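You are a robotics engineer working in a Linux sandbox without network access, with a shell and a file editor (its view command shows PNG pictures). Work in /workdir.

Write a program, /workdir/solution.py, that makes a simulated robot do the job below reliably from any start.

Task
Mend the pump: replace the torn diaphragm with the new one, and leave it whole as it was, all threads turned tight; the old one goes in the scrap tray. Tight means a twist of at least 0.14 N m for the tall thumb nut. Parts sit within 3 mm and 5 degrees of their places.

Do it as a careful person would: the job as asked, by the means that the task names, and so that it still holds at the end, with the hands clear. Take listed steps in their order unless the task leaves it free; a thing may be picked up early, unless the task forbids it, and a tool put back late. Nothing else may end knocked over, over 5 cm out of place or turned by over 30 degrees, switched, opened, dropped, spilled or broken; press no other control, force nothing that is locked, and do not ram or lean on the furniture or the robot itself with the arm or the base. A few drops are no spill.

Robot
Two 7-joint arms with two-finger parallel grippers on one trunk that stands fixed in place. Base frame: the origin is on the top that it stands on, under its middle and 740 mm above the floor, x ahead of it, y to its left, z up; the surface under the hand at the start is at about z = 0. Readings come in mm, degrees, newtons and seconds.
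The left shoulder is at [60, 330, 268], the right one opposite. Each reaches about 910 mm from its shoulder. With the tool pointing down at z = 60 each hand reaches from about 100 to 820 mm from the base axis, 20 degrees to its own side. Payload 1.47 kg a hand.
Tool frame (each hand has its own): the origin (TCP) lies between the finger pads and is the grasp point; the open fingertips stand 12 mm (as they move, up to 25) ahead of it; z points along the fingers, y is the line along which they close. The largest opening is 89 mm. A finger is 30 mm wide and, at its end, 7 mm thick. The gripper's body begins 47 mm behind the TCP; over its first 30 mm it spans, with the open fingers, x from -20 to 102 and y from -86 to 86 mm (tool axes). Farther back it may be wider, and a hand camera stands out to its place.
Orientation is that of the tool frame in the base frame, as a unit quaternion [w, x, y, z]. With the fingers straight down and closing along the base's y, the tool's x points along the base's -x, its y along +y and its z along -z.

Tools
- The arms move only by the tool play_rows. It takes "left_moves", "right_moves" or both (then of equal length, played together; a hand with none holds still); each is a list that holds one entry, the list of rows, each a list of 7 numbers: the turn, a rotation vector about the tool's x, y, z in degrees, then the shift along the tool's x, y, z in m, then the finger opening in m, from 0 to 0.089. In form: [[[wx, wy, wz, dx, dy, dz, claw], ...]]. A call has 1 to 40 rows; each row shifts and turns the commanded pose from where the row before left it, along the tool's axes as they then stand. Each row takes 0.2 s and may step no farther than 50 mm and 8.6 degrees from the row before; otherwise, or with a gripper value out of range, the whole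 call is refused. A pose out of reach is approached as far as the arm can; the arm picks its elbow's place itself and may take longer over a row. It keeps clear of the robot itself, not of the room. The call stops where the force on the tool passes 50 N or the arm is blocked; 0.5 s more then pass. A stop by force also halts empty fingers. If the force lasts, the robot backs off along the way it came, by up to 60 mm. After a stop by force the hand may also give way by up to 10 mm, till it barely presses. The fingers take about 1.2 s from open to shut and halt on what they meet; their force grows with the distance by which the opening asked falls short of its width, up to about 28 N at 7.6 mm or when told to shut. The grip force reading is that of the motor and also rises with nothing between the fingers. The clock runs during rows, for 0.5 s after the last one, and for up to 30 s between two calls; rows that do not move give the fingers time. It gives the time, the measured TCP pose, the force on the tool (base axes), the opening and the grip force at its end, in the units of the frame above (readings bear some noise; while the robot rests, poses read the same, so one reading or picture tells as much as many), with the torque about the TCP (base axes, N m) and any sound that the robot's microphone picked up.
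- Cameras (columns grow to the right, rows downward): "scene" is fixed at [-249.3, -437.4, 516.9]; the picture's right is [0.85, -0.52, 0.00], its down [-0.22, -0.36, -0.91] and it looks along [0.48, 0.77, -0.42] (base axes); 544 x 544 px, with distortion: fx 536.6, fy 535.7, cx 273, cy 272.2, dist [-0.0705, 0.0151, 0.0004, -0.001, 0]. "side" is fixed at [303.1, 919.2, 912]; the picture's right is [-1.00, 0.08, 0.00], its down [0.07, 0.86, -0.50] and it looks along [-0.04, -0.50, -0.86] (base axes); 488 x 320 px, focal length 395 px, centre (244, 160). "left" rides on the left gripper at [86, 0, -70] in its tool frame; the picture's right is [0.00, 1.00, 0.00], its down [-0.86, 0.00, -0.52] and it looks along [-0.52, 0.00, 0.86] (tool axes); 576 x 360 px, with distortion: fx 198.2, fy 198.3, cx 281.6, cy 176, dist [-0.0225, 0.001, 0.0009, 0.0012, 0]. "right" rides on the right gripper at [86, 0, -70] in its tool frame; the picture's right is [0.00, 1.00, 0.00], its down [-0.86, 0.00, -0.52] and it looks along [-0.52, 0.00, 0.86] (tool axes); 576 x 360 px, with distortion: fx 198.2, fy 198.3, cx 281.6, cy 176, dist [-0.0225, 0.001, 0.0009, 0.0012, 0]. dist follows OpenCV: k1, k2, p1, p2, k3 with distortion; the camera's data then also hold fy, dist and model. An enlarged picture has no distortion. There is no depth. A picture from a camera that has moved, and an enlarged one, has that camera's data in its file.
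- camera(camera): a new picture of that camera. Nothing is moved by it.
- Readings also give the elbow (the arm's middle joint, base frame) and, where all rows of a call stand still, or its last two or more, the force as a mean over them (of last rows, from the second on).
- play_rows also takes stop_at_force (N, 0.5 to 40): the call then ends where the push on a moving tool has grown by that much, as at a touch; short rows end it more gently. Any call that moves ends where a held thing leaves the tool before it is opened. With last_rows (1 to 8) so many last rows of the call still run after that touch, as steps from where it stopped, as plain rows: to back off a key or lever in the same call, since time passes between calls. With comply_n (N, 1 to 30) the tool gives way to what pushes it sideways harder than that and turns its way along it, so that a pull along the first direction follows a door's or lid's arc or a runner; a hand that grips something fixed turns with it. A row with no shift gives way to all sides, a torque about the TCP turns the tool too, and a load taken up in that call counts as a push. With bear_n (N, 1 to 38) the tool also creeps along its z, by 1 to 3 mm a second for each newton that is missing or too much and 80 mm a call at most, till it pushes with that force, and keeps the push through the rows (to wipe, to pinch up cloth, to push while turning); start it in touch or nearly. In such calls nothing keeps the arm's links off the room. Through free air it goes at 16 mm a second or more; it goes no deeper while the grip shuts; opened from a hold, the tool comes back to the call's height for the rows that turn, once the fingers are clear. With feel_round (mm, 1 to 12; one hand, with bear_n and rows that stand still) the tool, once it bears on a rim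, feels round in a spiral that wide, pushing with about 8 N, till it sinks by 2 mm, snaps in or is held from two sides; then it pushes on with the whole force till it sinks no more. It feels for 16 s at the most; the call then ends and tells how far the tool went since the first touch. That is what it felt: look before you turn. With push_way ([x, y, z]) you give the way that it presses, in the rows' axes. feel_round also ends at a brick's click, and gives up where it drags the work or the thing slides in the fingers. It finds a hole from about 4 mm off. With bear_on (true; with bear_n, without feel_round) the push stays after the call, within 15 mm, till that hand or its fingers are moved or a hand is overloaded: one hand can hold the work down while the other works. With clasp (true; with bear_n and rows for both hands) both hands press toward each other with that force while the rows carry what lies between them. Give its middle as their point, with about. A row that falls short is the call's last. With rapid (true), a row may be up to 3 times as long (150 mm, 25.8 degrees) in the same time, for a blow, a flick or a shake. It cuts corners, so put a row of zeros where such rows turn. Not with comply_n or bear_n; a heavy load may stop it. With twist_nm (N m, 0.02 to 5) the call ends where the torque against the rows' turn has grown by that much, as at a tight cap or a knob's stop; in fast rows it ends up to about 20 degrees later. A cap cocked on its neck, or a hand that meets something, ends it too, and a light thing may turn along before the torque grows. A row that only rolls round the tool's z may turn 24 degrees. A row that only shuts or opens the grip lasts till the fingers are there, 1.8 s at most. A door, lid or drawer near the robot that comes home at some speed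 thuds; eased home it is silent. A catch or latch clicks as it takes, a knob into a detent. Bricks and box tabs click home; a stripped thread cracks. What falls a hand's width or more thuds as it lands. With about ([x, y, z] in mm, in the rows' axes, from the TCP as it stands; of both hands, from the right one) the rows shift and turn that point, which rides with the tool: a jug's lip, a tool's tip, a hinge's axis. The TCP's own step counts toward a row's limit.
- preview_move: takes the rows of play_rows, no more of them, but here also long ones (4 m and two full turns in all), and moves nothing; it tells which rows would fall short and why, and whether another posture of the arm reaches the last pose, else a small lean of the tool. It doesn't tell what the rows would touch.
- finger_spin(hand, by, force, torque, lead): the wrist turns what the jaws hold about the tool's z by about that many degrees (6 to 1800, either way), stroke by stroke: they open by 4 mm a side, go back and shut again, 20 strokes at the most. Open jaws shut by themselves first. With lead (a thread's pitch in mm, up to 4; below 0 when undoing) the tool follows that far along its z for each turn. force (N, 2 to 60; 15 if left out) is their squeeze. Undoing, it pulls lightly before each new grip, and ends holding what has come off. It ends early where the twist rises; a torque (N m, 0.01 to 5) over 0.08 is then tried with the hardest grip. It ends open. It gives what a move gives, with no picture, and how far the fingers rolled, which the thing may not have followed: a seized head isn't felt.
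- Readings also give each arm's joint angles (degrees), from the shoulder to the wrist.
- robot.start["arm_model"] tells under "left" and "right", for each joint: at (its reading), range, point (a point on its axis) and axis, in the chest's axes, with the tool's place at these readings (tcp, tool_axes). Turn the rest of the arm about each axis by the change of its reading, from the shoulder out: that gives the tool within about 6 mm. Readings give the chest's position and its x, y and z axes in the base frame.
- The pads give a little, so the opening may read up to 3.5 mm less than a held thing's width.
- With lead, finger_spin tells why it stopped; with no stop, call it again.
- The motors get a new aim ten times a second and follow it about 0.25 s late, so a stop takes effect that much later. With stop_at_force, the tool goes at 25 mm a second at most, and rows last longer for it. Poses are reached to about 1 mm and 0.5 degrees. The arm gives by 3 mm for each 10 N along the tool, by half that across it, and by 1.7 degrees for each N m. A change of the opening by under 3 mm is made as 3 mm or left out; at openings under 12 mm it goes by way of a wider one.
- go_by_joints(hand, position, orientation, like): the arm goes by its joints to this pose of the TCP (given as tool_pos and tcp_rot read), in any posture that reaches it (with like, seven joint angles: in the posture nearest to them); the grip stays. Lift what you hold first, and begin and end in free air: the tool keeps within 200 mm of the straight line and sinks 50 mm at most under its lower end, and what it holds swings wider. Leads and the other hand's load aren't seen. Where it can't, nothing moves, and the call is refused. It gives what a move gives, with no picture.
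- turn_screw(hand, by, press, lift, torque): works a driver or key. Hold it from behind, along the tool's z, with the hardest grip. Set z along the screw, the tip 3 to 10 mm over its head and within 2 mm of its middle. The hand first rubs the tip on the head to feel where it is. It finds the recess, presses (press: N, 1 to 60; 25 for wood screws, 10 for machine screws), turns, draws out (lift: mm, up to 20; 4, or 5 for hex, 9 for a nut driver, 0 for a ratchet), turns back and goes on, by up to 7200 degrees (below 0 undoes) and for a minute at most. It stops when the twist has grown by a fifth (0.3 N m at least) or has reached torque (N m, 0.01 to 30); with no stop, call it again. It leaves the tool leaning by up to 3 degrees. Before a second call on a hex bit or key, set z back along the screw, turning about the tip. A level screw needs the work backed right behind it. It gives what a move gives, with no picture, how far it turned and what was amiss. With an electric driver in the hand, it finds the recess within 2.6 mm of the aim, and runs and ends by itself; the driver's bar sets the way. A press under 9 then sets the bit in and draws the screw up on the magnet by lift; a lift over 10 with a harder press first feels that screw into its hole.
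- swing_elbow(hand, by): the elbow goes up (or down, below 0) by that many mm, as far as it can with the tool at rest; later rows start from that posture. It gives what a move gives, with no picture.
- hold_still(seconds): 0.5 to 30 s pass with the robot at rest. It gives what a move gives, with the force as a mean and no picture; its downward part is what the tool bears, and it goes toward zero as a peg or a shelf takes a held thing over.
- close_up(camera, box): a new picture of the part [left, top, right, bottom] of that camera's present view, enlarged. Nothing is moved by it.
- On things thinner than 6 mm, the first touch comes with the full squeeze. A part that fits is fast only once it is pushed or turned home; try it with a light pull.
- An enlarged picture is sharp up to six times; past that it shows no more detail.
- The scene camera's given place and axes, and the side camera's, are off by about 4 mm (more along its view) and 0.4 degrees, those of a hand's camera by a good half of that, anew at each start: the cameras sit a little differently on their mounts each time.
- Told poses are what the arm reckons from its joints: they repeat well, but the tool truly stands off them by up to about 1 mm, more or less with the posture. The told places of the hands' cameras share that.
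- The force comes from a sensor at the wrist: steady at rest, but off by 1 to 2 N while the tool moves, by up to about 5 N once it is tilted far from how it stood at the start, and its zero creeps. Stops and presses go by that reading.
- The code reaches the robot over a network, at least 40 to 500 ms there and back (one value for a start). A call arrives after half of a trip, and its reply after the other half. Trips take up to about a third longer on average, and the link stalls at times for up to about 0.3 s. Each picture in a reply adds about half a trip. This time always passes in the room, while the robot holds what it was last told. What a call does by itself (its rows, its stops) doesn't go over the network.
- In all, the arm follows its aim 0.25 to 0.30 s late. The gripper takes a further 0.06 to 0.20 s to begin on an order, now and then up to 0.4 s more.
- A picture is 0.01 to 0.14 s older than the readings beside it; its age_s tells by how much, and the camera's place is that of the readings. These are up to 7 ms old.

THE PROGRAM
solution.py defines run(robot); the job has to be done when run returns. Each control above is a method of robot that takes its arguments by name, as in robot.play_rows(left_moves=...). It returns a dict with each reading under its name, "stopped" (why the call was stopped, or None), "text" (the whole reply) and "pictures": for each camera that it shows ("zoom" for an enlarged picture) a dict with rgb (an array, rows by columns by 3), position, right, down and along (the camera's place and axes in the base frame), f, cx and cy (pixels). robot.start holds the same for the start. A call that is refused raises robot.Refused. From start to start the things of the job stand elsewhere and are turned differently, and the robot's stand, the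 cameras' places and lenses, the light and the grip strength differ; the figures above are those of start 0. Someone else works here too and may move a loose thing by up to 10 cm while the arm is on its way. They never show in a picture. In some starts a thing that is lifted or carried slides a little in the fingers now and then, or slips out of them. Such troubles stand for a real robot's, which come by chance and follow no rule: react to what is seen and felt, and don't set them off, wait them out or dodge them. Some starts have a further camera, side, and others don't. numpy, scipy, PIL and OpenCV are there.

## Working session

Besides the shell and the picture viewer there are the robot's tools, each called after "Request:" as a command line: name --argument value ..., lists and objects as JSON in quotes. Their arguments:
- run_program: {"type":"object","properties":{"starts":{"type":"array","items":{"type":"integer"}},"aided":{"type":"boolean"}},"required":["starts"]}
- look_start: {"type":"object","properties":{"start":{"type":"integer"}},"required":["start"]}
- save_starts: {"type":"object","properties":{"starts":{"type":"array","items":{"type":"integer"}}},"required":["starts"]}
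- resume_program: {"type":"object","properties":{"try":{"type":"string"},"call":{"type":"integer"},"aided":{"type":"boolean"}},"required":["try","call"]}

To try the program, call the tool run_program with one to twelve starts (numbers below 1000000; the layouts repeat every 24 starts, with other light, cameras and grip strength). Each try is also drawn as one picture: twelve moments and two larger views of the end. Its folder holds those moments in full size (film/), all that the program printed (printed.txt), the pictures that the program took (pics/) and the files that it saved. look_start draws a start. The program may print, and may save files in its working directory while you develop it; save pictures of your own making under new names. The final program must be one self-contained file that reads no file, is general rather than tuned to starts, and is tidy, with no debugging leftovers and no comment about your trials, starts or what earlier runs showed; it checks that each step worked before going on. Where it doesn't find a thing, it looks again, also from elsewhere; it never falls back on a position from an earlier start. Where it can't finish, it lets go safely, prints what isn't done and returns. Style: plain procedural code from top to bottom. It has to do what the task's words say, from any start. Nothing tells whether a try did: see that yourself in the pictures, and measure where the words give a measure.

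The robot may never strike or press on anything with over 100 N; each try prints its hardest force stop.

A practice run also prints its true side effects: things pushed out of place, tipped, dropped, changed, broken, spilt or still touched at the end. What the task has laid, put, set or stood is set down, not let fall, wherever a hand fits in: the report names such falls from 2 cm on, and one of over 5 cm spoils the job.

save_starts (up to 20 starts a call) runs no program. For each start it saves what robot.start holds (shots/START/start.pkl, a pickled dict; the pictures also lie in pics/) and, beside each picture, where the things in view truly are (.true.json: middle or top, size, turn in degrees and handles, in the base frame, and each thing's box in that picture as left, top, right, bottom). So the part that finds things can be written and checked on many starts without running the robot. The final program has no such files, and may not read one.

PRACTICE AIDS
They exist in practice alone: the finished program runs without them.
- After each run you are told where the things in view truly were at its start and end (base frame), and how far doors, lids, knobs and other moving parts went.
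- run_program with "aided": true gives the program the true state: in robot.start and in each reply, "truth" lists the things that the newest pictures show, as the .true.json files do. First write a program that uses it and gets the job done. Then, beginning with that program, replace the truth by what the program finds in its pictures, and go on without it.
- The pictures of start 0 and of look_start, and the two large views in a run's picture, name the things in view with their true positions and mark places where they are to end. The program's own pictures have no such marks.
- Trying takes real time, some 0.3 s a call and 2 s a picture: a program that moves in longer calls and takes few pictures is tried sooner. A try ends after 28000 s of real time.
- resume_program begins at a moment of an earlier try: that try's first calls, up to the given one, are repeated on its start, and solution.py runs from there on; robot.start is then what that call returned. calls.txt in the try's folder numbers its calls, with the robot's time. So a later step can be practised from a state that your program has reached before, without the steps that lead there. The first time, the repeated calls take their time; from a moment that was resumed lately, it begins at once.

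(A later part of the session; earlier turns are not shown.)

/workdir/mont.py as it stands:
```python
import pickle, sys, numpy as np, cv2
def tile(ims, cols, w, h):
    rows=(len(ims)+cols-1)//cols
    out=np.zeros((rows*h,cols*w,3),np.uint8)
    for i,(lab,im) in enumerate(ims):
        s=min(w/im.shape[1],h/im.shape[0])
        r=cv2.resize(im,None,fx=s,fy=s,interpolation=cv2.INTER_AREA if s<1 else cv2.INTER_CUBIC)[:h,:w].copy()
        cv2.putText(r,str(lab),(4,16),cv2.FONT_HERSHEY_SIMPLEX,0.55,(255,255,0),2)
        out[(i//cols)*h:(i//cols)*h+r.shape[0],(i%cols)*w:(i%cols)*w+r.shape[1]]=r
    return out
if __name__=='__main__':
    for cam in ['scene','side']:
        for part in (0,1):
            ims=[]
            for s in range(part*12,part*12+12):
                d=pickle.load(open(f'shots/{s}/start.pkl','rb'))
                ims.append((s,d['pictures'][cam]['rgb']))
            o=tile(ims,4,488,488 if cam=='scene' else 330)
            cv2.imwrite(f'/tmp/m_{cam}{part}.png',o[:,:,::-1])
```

View /tmp/m_scene0.png

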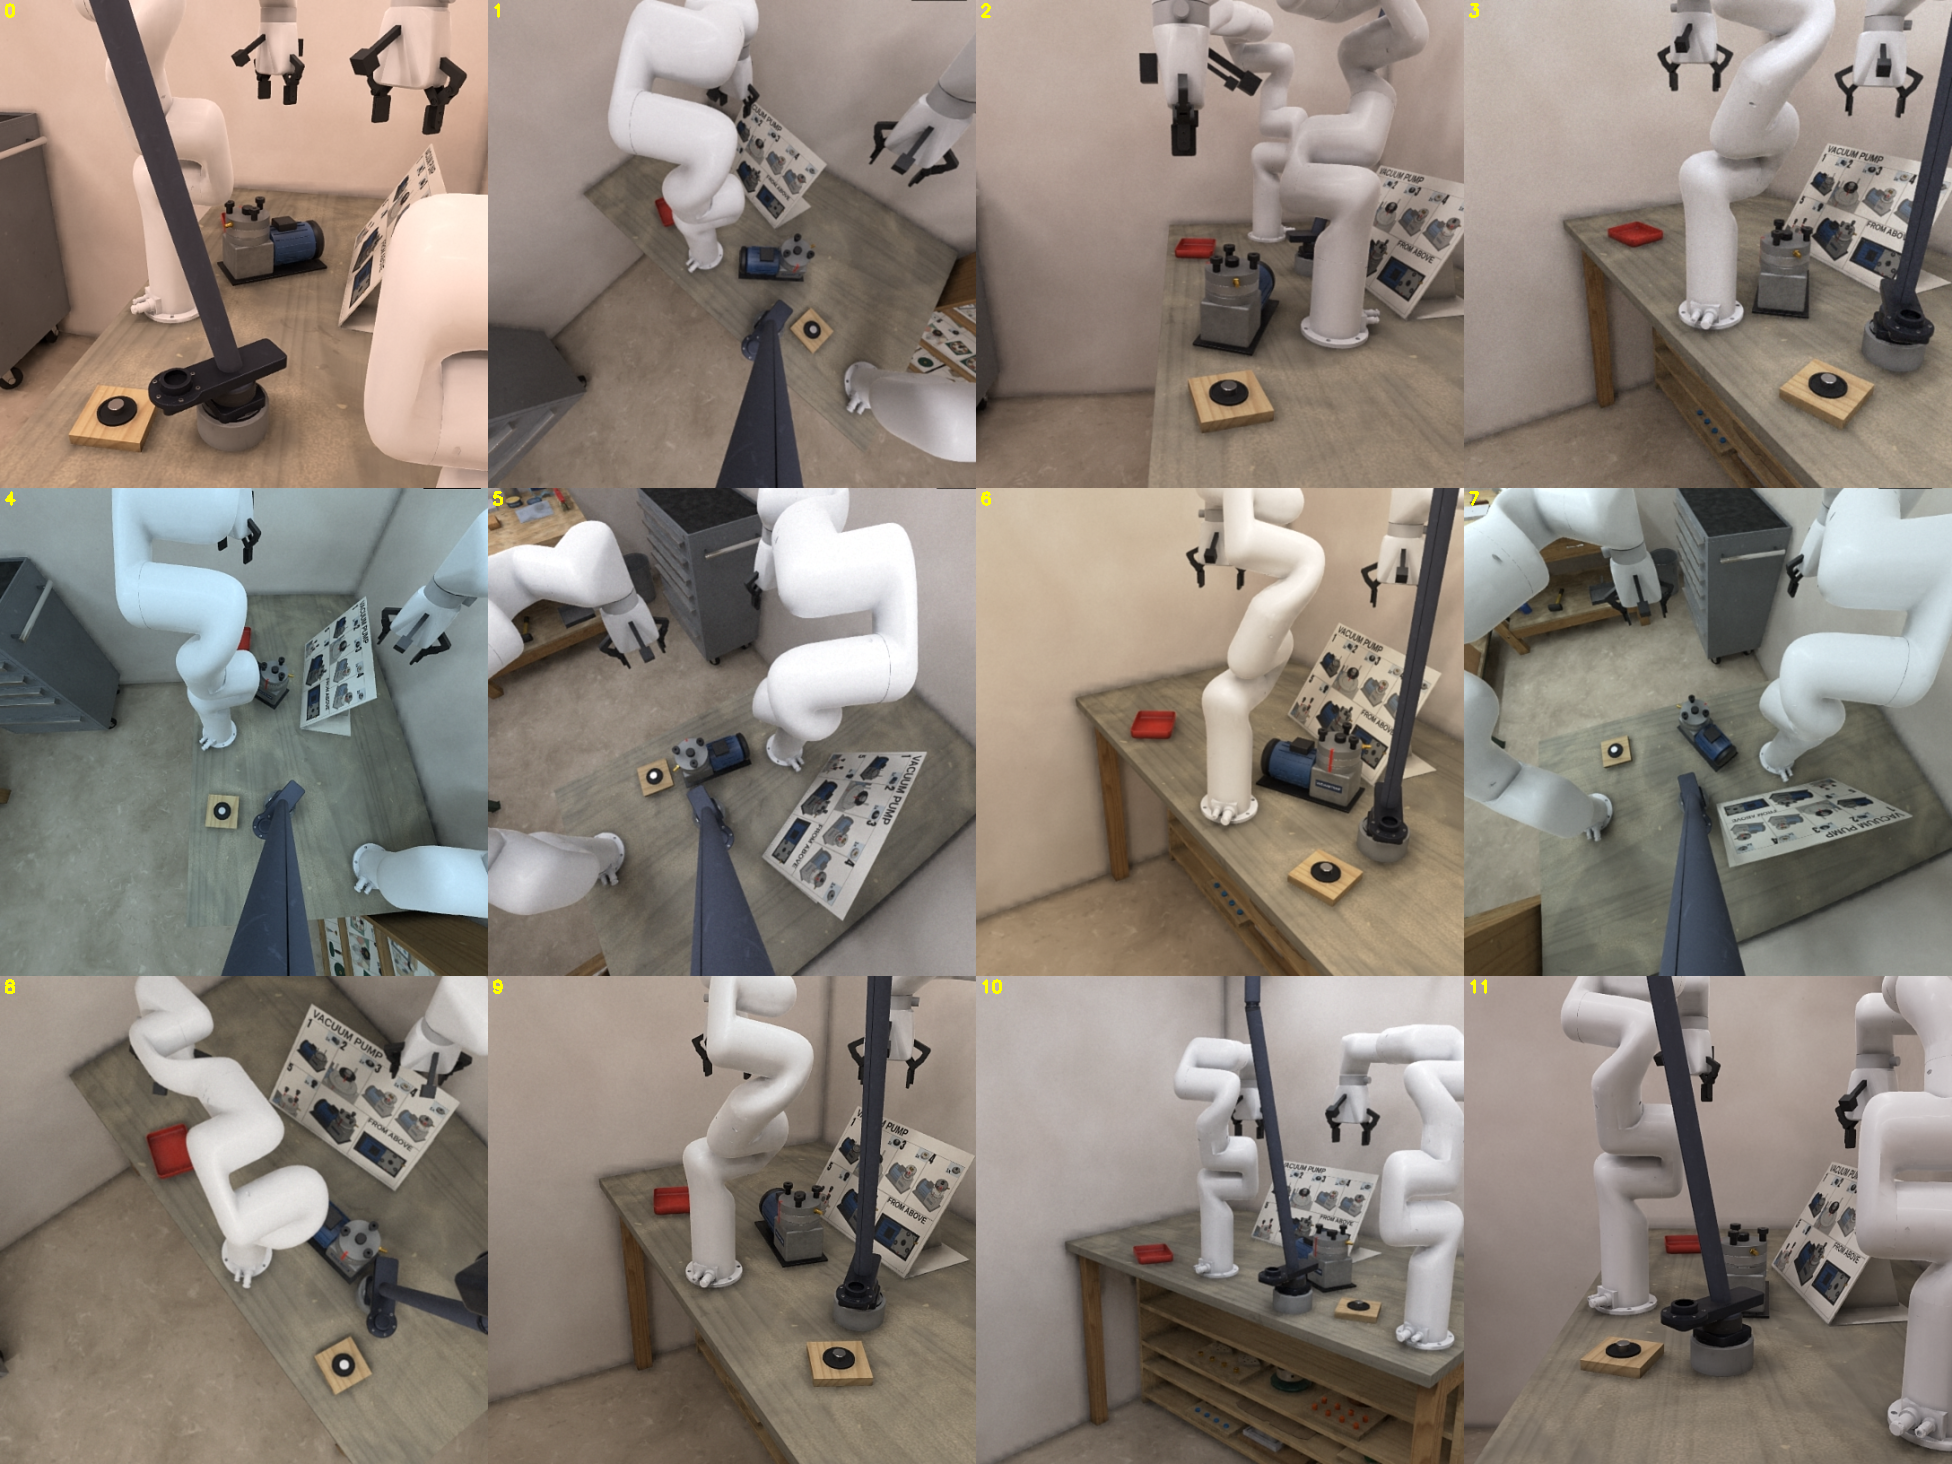

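View /tmp/m_side0.png

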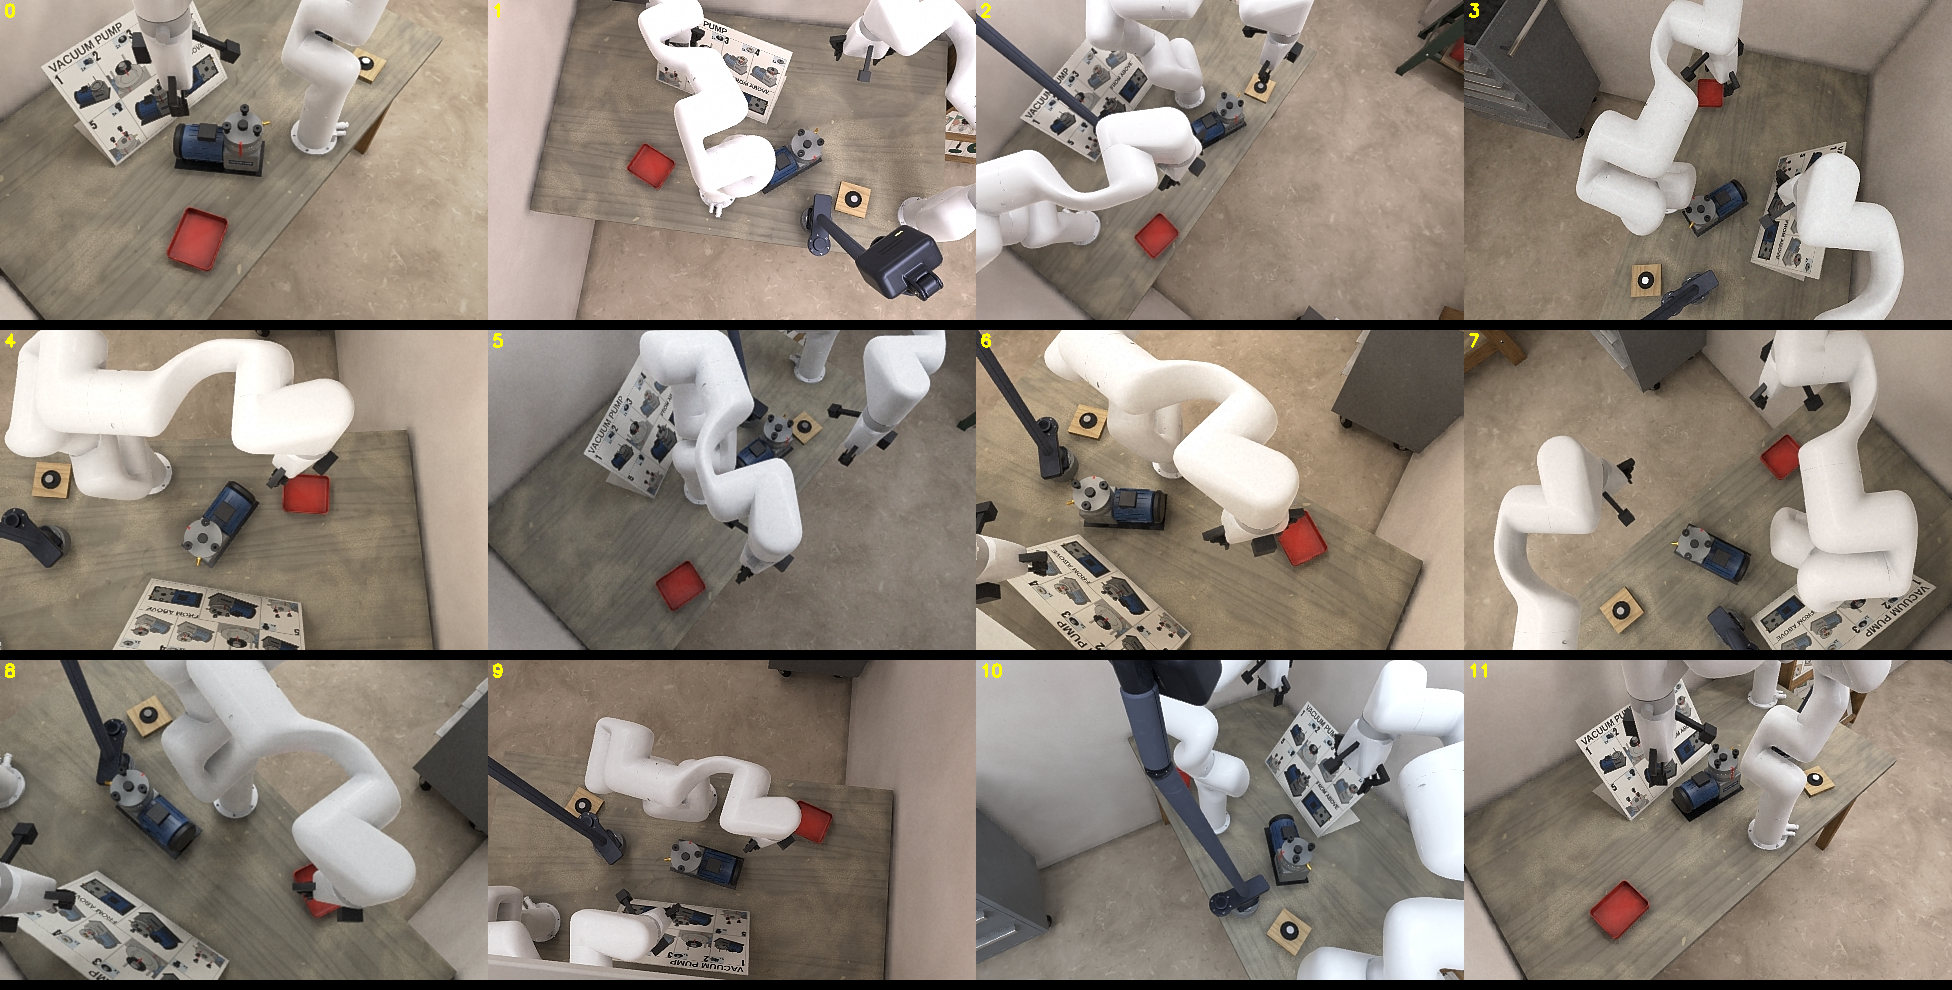

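View /tmp/m_scene1.png

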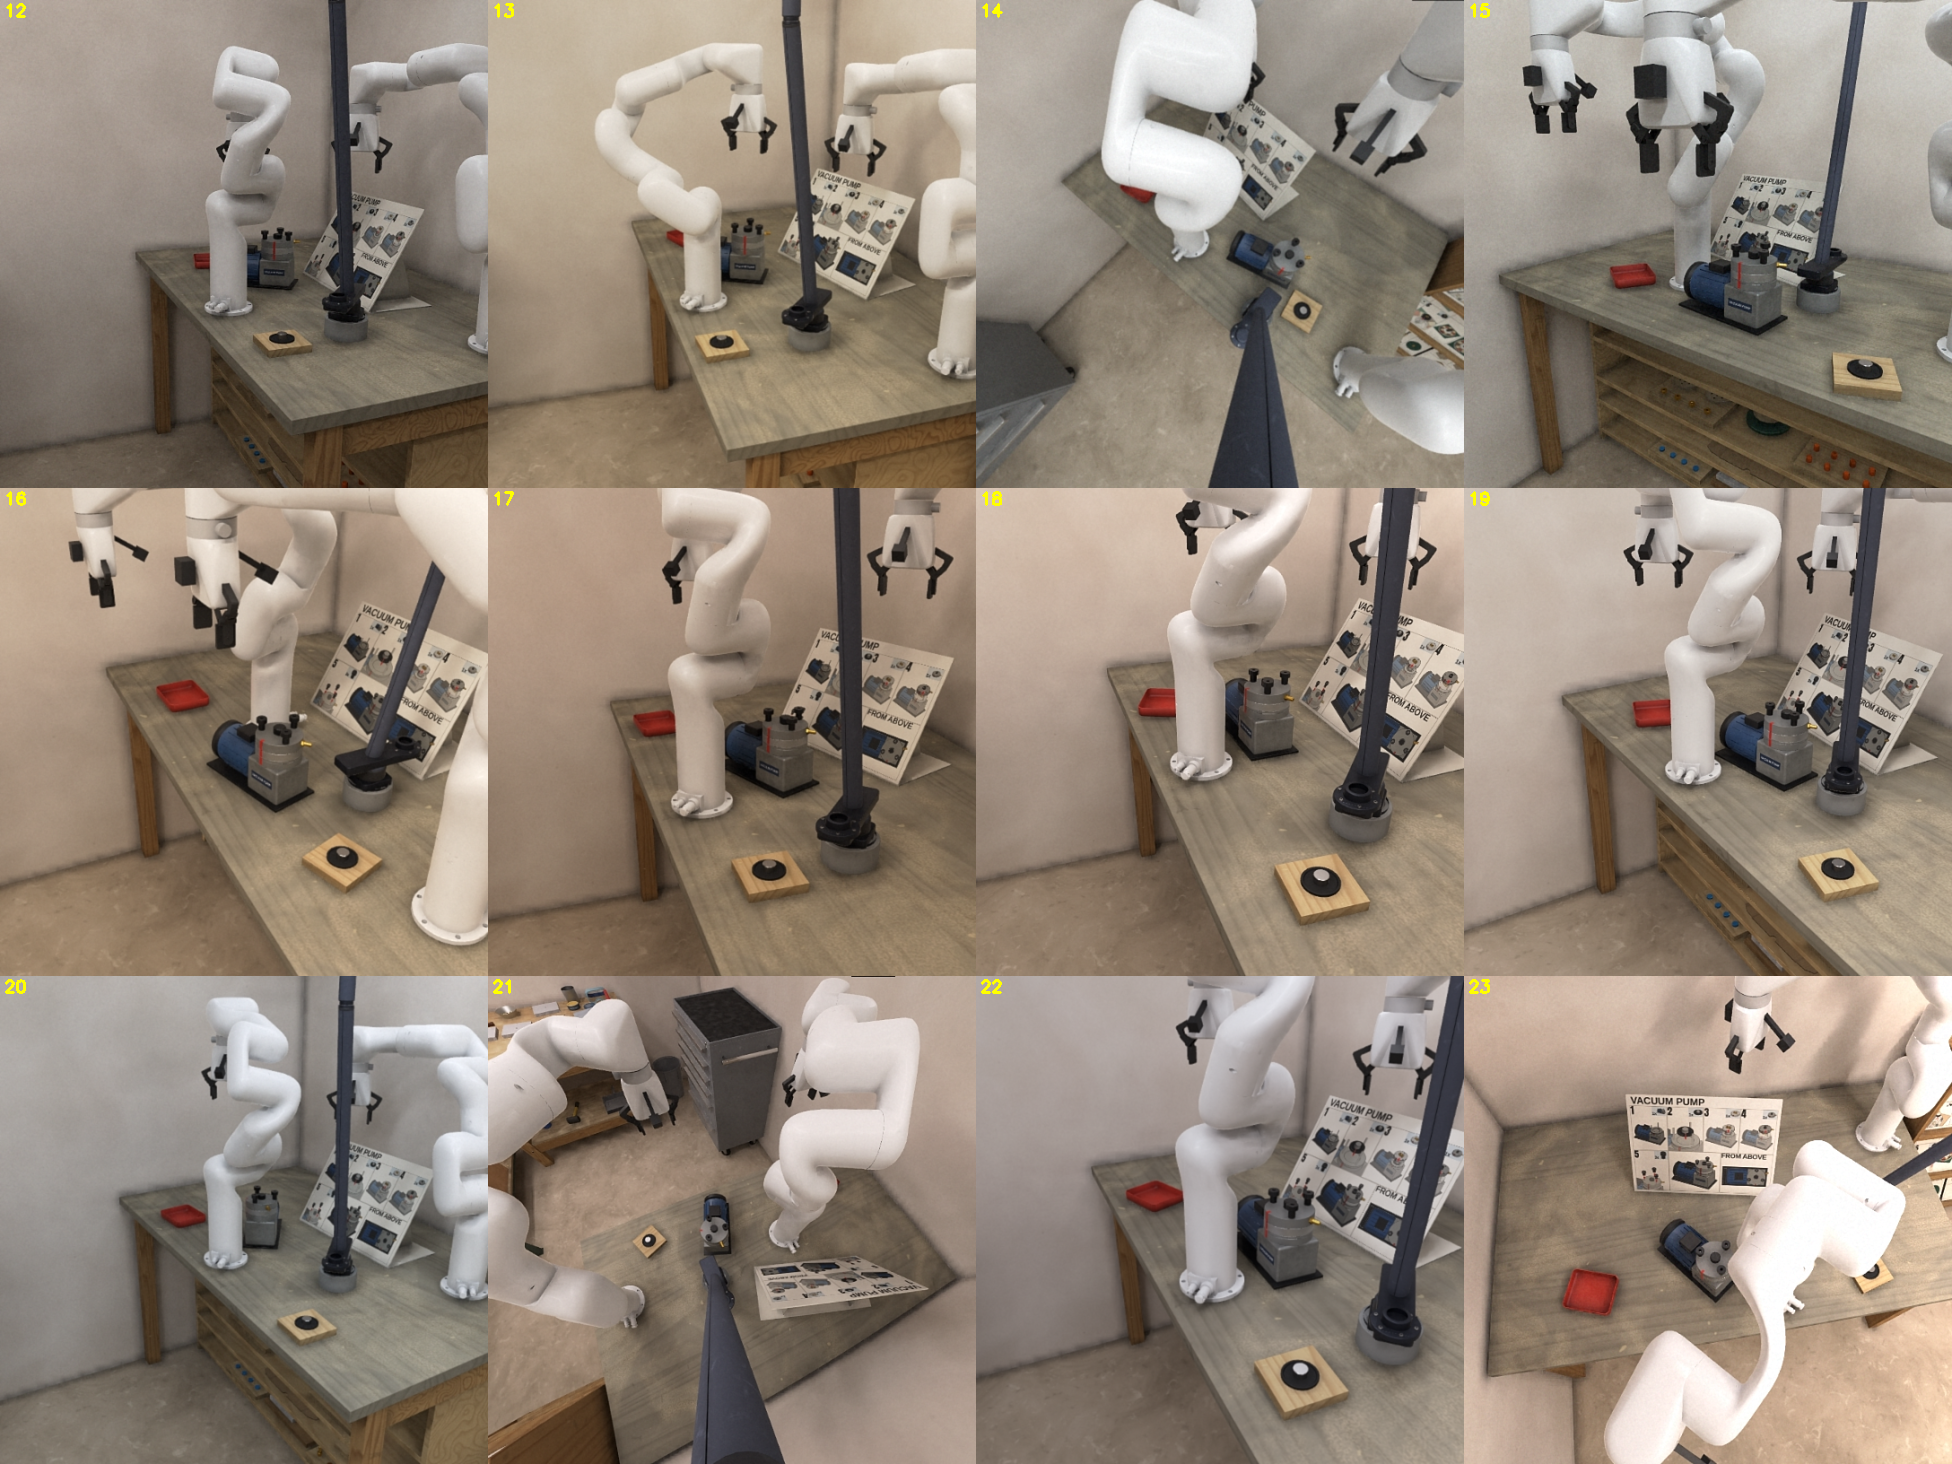

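View /tmp/m_side1.png

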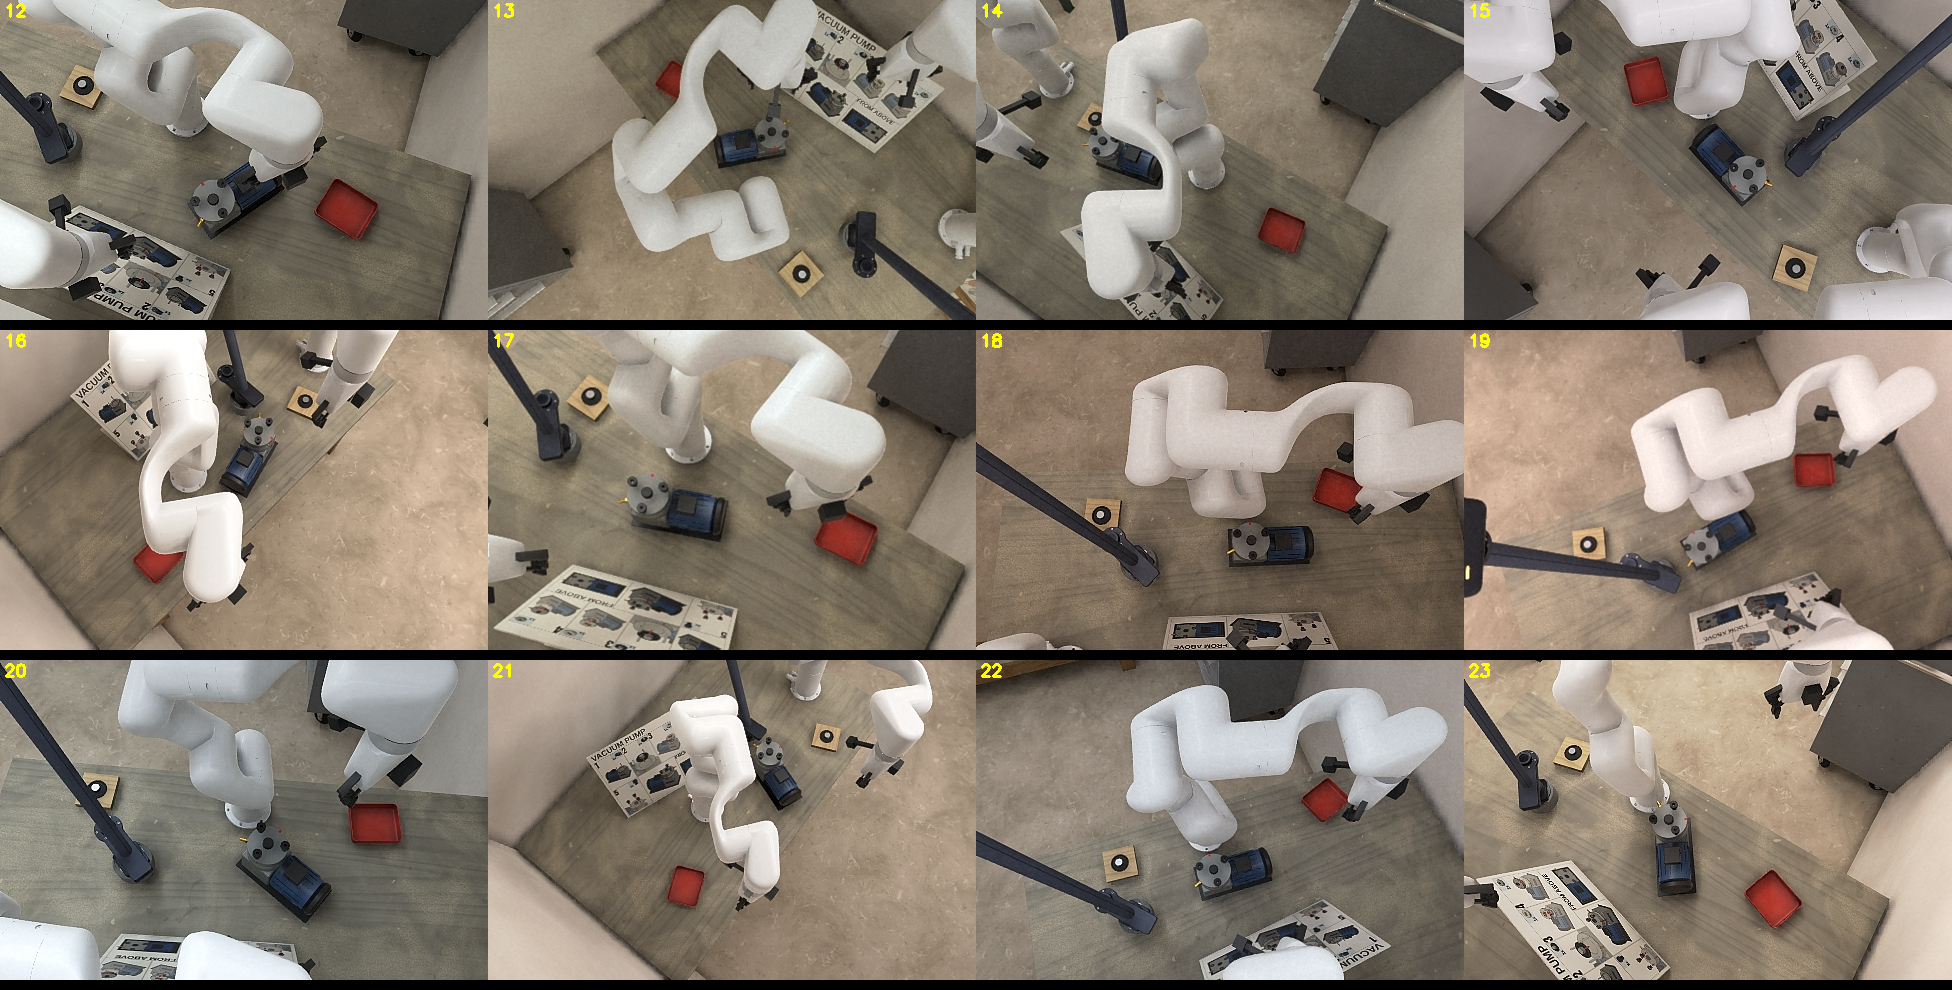

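```bash
cd /workdir; cat > solution.py <<'E'
import numpy as np, cv2
def run(robot):
    tr=robot.start['truth']
    print(tr)
    print([m for m in dir(robot) if not m.startswith('_')])
    for box in ([150,125,340,245],[150,135,245,200],[235,135,330,200],[150,185,245,245],[235,185,330,245],[185,265,305,385]):
        r=robot.close_up(camera='scene',box=box)
        z=r['pictures']['zoom']
        print(r['text'], {k:(v.shape if k=='rgb' else v) for k,v in z.items()}, list(r))
E
```

```text
(no output)
```

Request:
run_program --starts '[23]' --aided true

```text
start 23: the program ran to its end; ended at 1 s after 6 calls; force stops 0; side effects: none; picture: runs/003_start23/film.png
truly, at the start (base frame, mm): vacuum pump middle [272.0, 369.0, 78.0], turned 173.0 degrees; new diaphragm middle [-132.0, 115.0, 25.0], turned -120.0 degrees; valve plate middle [213.0, 376.0, 119.0], turned 173.0 degrees; pump head middle [205.0, 377.0, 139.0], turned 173.0 degrees; tall thumb nut middle [208.0, 338.0, 154.0], turned 173.0 degrees; tall thumb nut middle [250.0, 388.0, 154.0], turned 173.0 degrees; tall thumb nut middle [180.0, 397.0, 154.0], turned 173.0 degrees; scrap top [457.0, 613.0, 4.0], turned -154.0 degrees; pump leaflet middle [447.0, 103.0, 133.0], turned -147.0 degrees
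truly, at the end (base frame, mm): vacuum pump middle [272.0, 369.0, 78.0], turned 173.0 degrees; new diaphragm middle [-132.0, 115.0, 25.0], turned -120.0 degrees; valve plate middle [213.0, 376.0, 119.0], turned 173.0 degrees; pump head middle [205.0, 377.0, 139.0], turned 173.0 degrees; tall thumb nut middle [208.0, 338.0, 154.0], turned 173.0 degrees; tall thumb nut middle [250.0, 388.0, 154.0], turned 173.0 degrees; tall thumb nut middle [180.0, 397.0, 154.0], turned 173.0 degrees; scrap top [457.0, 613.0, 4.0], turned -154.0 degrees; pump leaflet middle [447.0, 103.0, 133.0], turned -147.0 degrees
', 'centre': [447.0, 103.0, 133.0], 'size': [420.0, 193.0, 265.0], 'yaw': -147.0, 'tilt': 0, 'foot_top_z': [0.0, 265.0]}]
['Refused', 'start']
2.83 times; it has an f, cx and cy of its own {'position': array([  17.8,  663.8, 1086.3]), 'right': array([-0.8075, -0.5899,  0.    ]), 'down': array([-0.5314,  0.7274, -0.4342]), 'along': array([ 0.2562, -0.3506, -0.9008]), 'f': 1275.8, 'cx': 352.2, 'cy': 522.0, 'age_s': 0.089, 'rgb': (544, 544, 3)} ['stopped', 'text', '2.83 times; it has an f, cx and cy of its own', 'truth', 'pictures']
5.65 times; it has an f, cx and cy of its own {'position': array([  17.8,  663.8, 1086.3]), 'right': array([-0.8075, -0.5899,  0.    ]), 'down': array([-0.5314,  0.7274, -0.4342]), 'along': array([ 0.2562, -0.3506, -0.9008]), 'f': 2546.1, 'cx': 702.5, 'cy': 869.5, 'age_s': 0.069, 'rgb': (544, 544, 3)} ['stopped', 'text', '5.65 times; it has an f, cx and cy of its own', 'truth', 'pictures']
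5.69 times; it has an f, cx and cy of its own {'position': array([  17.8,  663.8, 1086.3]), 'right': array([-0.8075, -0.5899,  0.    ]), 'down': array([-0.5314,  0.7274, -0.4342]), 'along': array([ 0.2562, -0.3506, -0.9008]), 'f': 2561.9, 'cx': 217.0, 'cy': 872.0, 'age_s': 0.068, 'rgb': (544, 544, 3)} ['stopped', 'text', '5.69 times; it has an f, cx and cy of its own', 'truth', 'pictures']
5.68 times; it has an f, cx and cy of its own {'position': array([  17.8,  663.8, 1086.3]), 'right': array([-0.8075, -0.5899,  0.    ]), 'down': array([-0.5314,  0.7274, -0.4342]), 'along': array([ 0.2562, -0.3506, -0.9008]), 'f': 2557.4, 'cx': 702.7, 'cy': 599.2, 'age_s': 0.088, 'rgb': (544, 544, 3)} ['stopped', 'text', '5.68 times; it has an f, cx and cy of its own', 'truth', 'pictures']
5.71 times; it has an f, cx and cy of its own {'position': array([  17.8,  663.8, 1086.3]), 'right': array([-0.8075, -0.5899,  0.    ]), 'down': array([-0.5314,  0.7274, -0.4342]), 'along': array([ 0.2562, -0.3506, -0.9008]), 'f': 2571.0, 'cx': 217.3, 'cy': 600.2, 'age_s': 0.087, 'rgb': (544, 544, 3)} ['stopped', 'text', '5.71 times; it has an f, cx and cy of its own', 'truth', 'pictures']
4.50 times; it has an f, cx and cy of its own {'position': array([  17.8,  663.8, 1086.3]), 'right': array([-0.8075, -0.5899,  0.    ]), 'down': array([-0.5314,  0.7274, -0.4342]), 'along': array([ 0.2562, -0.3506, -0.9008]), 'f': 2026.8, 'cx': 398.7, 'cy': 32.4, 'age_s': 0.077, 'rgb': (544, 544, 3)} ['stopped', 'text', '4.50 times; it has an f, cx and cy of its own', 'truth', 'pictures']
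```

```bash
cd /workdir; ls -R runs/003_start23 | head -50; cat runs/003_start23/calls.txt; python3 - <<'E'
import glob,cv2,sys
sys.path.insert(0,'.')
from mont import tile
fs=sorted(glob.glob('runs/003_start23/pics/*zoom*.png'))
print(fs)
cv2.imwrite('/tmp/a.png',tile([(f[-14:],cv2.imread(f)) for f in fs],3,640,640))
E
```

```text
runs/003_start23:
calls.txt
film
film.png
pics
printed.txt
solution.py

runs/003_start23/film:
00_0s.png
01_0s.png
02_0s.png
03_0s.png
04_0s.png
05_0s.png
06_1s.png
07_1s.png
08_1s.png
09_1s.png
10_1s.png
11_1s.png

runs/003_start23/pics:
000_left.json
000_left.png
000_right.json
000_right.png
000_scene.json
000_scene.png
000_side.json
000_side.png
001_zoom.json
001_zoom.png
002_zoom.json
002_zoom.png
003_zoom.json
003_zoom.png
004_zoom.json
004_zoom.png
005_zoom.json
005_zoom.png
006_zoom.json
006_zoom.png
1 0.1 s close_up
2 0.3 s close_up
3 0.5 s close_up
4 0.7 s close_up
5 0.9 s close_up
6 1.1 s close_up
['runs/003_start23/pics/001_zoom.png', 'runs/003_start23/pics/002_zoom.png', 'runs/003_start23/pics/003_zoom.png', 'runs/003_start23/pics/004_zoom.png', 'runs/003_start23/pics/005_zoom.png', 'runs/003_start23/pics/006_zoom.png']
```

View /tmp/a.png

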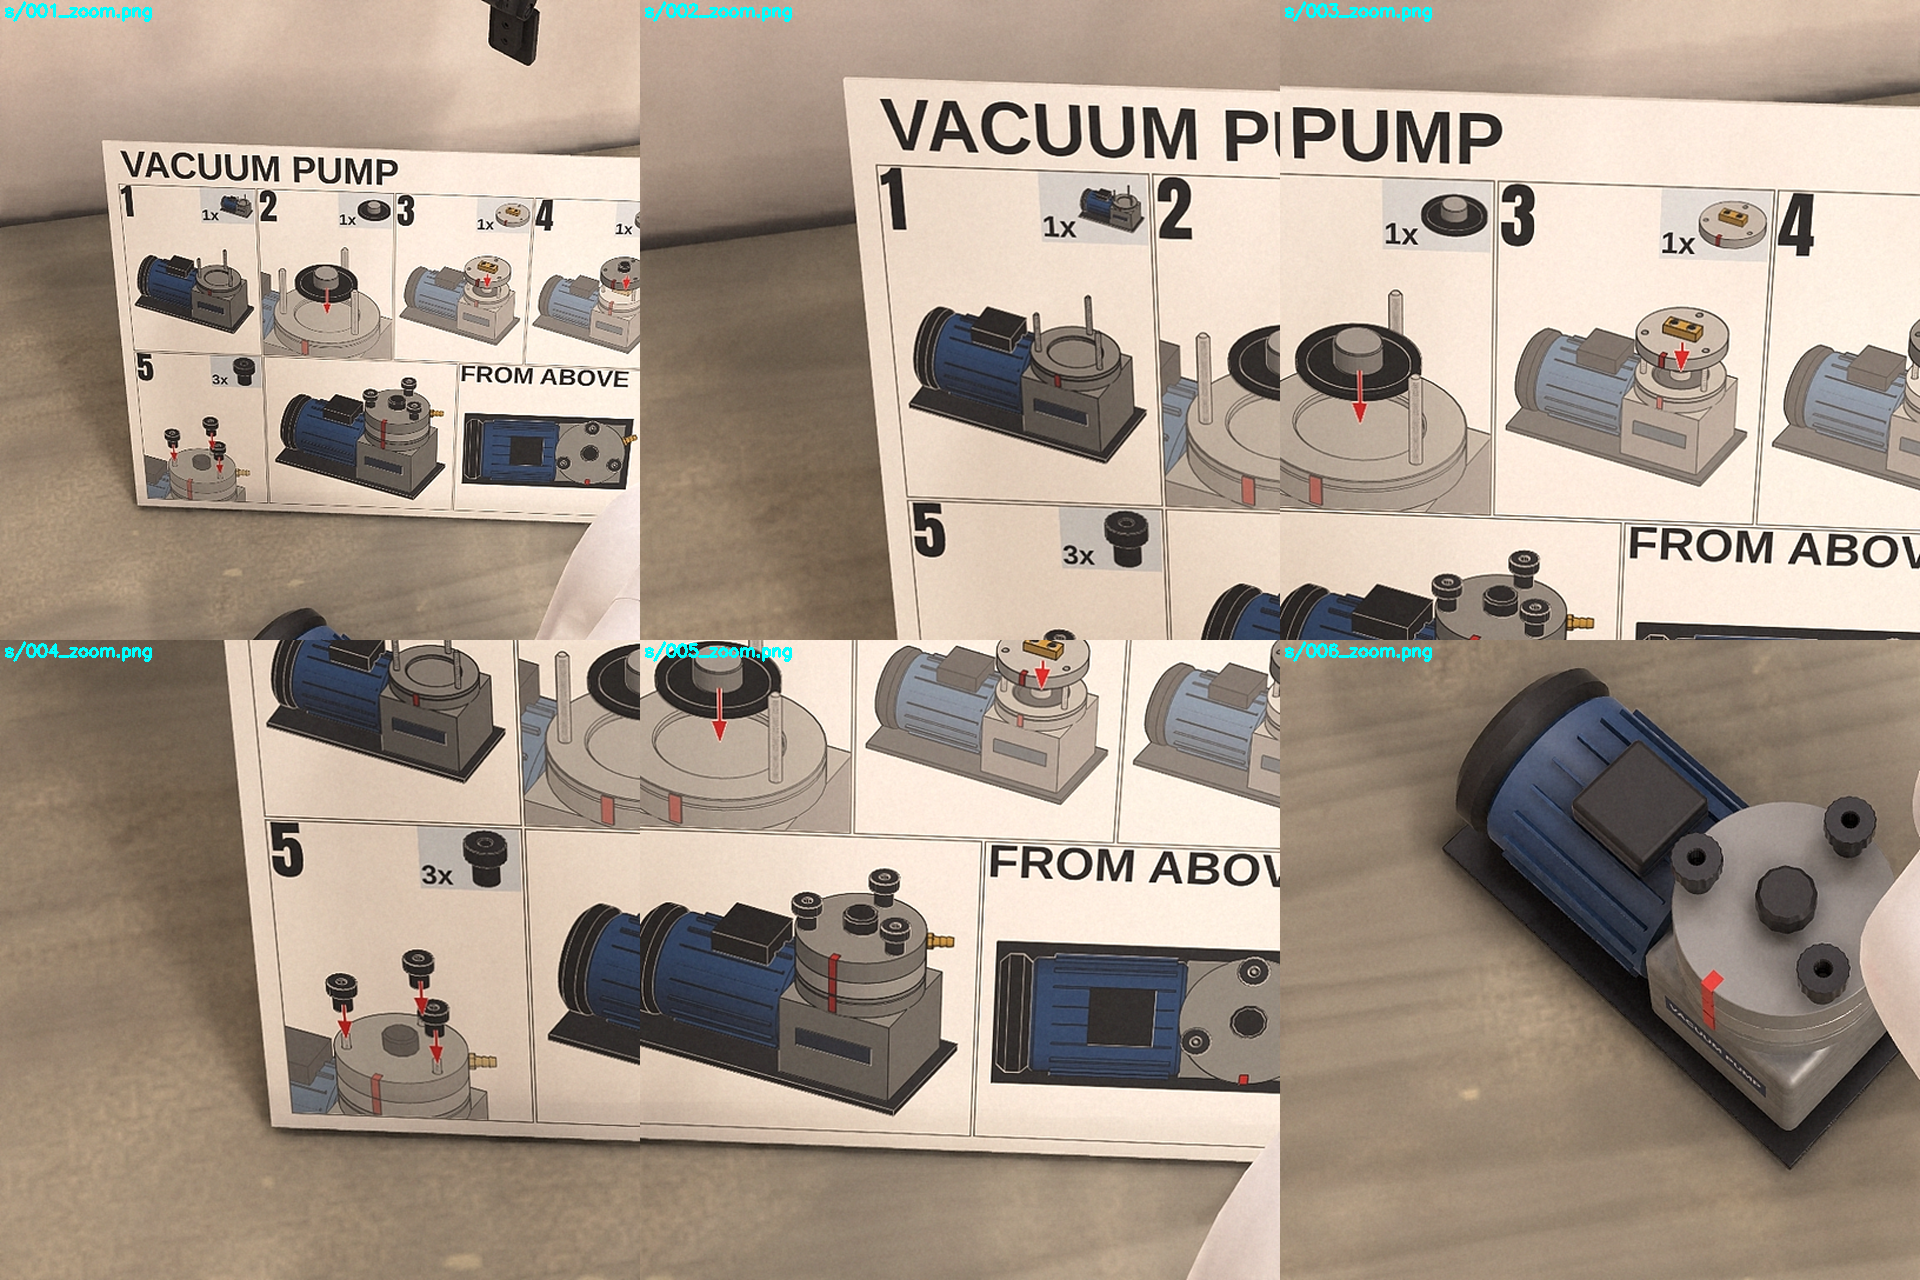

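```bash
cd /workdir; cat > solution.py <<'E'
import numpy as np, cv2, time
def show(tag,r):
    print('---',tag, [k for k in r if k not in('text',)], list(r.get('pictures',{})))
    print(r['text'])
def run(robot):
    t=time.time()
    r=robot.play_rows(left_moves=[[[0,0,0,0,0,0.01,0.05]]]); show('rows',r); print(time.time()-t)
    print(r.get('truth'))
    r=robot.preview_move(left_moves=[[[0,0,0,0.3,0,0.0,0.05],[0,0,0,0.0,0,0.2,0.05]]]); show('prev',r); print(time.time()-t)
    r=robot.preview_move(left_moves=[[[0,0,170,0,0,0.0,0.05],[0,0,170,0.0,0,0.0,0.05]]]); show('prev',r); print(time.time()-t)
    r=robot.go_by_joints(hand='left',position=[318,300,260],orientation=[0,0,1,0]); show('gbj',r); print(time.time()-t)
    r=robot.camera(camera='left'); show('cam',r); print(time.time()-t)
    r=robot.close_up(camera='left',box=[200,60,360,160]); show('cu',r); print(time.time()-t)
    r=robot.hold_still(seconds=0.5); show('hold',r); print(time.time()-t)
    try:
        r=robot.go_by_joints(hand='left',position=[100,330,260],orientation=[0,0,1,0]); show('gbj',r); print(time.time()-t)
    except robot.Refused as e:
        print('refused',e)
    r=robot.swing_elbow(hand='left',by=-50); show('sw',r); print(time.time()-t)
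E
```

```text
(no output)
```

Request:
run_program --starts '[4]' --aided true

```text
start 4: the program ran to its end; ended at 7 s after 9 calls; force stops 0; side effects: none; picture: runs/004_start4/film.png
truly, at the start (base frame, mm): vacuum pump middle [312.0, 360.0, 78.0], turned -84.0 degrees; new diaphragm middle [-132.0, 125.0, 25.0], turned -141.0 degrees; valve plate middle [318.0, 300.0, 119.0], turned -84.0 degrees; pump head middle [319.0, 293.0, 139.0], turned -84.0 degrees; tall thumb nut middle [357.0, 304.0, 154.0], turned -84.0 degrees; tall thumb nut middle [298.0, 333.0, 154.0], turned -84.0 degrees; tall thumb nut middle [306.0, 263.0, 154.0], turned -84.0 degrees; scrap top [434.0, 587.0, 4.0], turned -141.0 degrees; pump leaflet middle [501.0, 154.0, 133.0], turned -147.0 degrees; scrap tray middle [434.0, 587.0, 13.0], turned -141.0 degrees
truly, at the end (base frame, mm): vacuum pump middle [312.0, 360.0, 78.0], turned -84.0 degrees; new diaphragm middle [-132.0, 125.0, 25.0], turned -141.0 degrees; valve plate middle [318.0, 300.0, 119.0], turned -84.0 degrees; pump head middle [319.0, 293.0, 139.0], turned -84.0 degrees; tall thumb nut middle [357.0, 304.0, 154.0], turned -84.0 degrees; tall thumb nut middle [298.0, 333.0, 154.0], turned -84.0 degrees; tall thumb nut middle [306.0, 263.0, 154.0], turned -84.0 degrees; scrap top [434.0, 587.0, 4.0], turned -141.0 degrees; pump leaflet middle [501.0, 154.0, 133.0], turned -147.0 degrees; scrap tray middle [434.0, 587.0, 13.0], turned -141.0 degrees
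own', 'truth', 'pictures'] ['zoom']
3.53 times; it has an f, cx and cy of its own
3.528891086578369
--- hold ['stopped', 'time', 'left_tool_pos', 'left_tcp_rot', 'left_ft_force', 'left_mean force', 'left_torque', 'left_gripper_width', 'left_grasp_force', 'left_joint angles', 'left_elbow', 'right_tool_pos', 'right_tcp_rot', 'right_ft_force', 'right_mean force', 'right_torque', 'right_gripper_width', 'right_grasp_force', 'right_joint angles', 'right_elbow', 'chest position', 'chest axes', 'head pan, tilt', 'truth', 'pictures'] []
time: 5.4
left_tool_pos: [317.9, 300.3, 259.9]
left_tcp_rot: [-0.001, 0.0, 1.0, 0.001]
left_ft_force: [0.0, 0.1, 0.4]
left_mean force: [0.14, 0.06, 0.32]
left_torque: [-0.02, 0.0, 0.01]
left_gripper_width: 50.0
left_grasp_force: 0.0
left_joint angles: [-54.3, -63.7, 39.9, 145.3, 35.0, 91.6, 147.2]
left_elbow: [-56.2, 112.2, 434.2]
right_tool_pos: [461.9, 30.0, 342.3]
right_tcp_rot: [0.0, 0.0, 1.0, 0.0]
right_ft_force: [0.0, 0.0, 0.0]
right_mean force: [0.01, 0.07, 0.06]
right_torque: [0.01, 0.0, 0.0]
right_gripper_width: 88.9
right_grasp_force: 0.1
right_joint angles: [35.2, 12.8, 7.9, 82.4, -1.8, 85.0, -137.0]
right_elbow: [150.0, -258.0, 542.1]
chest position: [0.1, 0.2, 268.1]
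chest axes: [[1.0, 0.0, 0.0], [0.0, 1.0, 0.0], [0.0, 0.0, 1.0]]
head pan, tilt: [42.4, 67.0]
4.333892583847046
refused it found no way there; nothing moved
--- sw ['stopped', 'time', 'left_tool_pos', 'left_tcp_rot', 'left_ft_force', 'left_torque', 'left_gripper_width', 'left_grasp_force', 'left_joint angles', 'left_elbow', 'right_tool_pos', 'right_tcp_rot', 'right_ft_force', 'right_torque', 'right_gripper_width', 'right_grasp_force', 'right_joint angles', 'right_elbow', 'chest position', 'chest axes', 'head pan, tilt', 'truth', 'pictures'] []
time: 7.2
left_tool_pos: [317.9, 300.2, 260.0]
left_tcp_rot: [-0.001, 0.0, 1.0, 0.002]
left_ft_force: [0.0, 0.2, 0.3]
left_torque: [-0.03, 0.0, 0.01]
left_gripper_width: 50.0
left_grasp_force: 0.0
left_joint angles: [-68.7, -75.4, 43.7, 143.5, 42.9, 102.2, 136.2]
left_elbow: [-6.1, 62.0, 378.7]
right_tool_pos: [462.0, 30.1, 342.3]
right_tcp_rot: [0.0, 0.0, 1.0, 0.0]
right_ft_force: [-0.1, 0.0, 0.0]
right_torque: [0.0, -0.01, 0.0]
right_gripper_width: 88.9
right_grasp_force: 0.1
right_joint angles: [35.2, 12.8, 7.9, 82.3, -1.8, 85.0, -137.0]
right_elbow: [150.0, -256.9, 542.0]
chest position: [0.1, 0.2, 268.1]
chest axes: [[1.0, 0.0, 0.0], [0.0, 1.0, 0.0], [0.0, 0.0, 1.0]]
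head pan, tilt: [42.4, 67.0]
5.550379991531372
```

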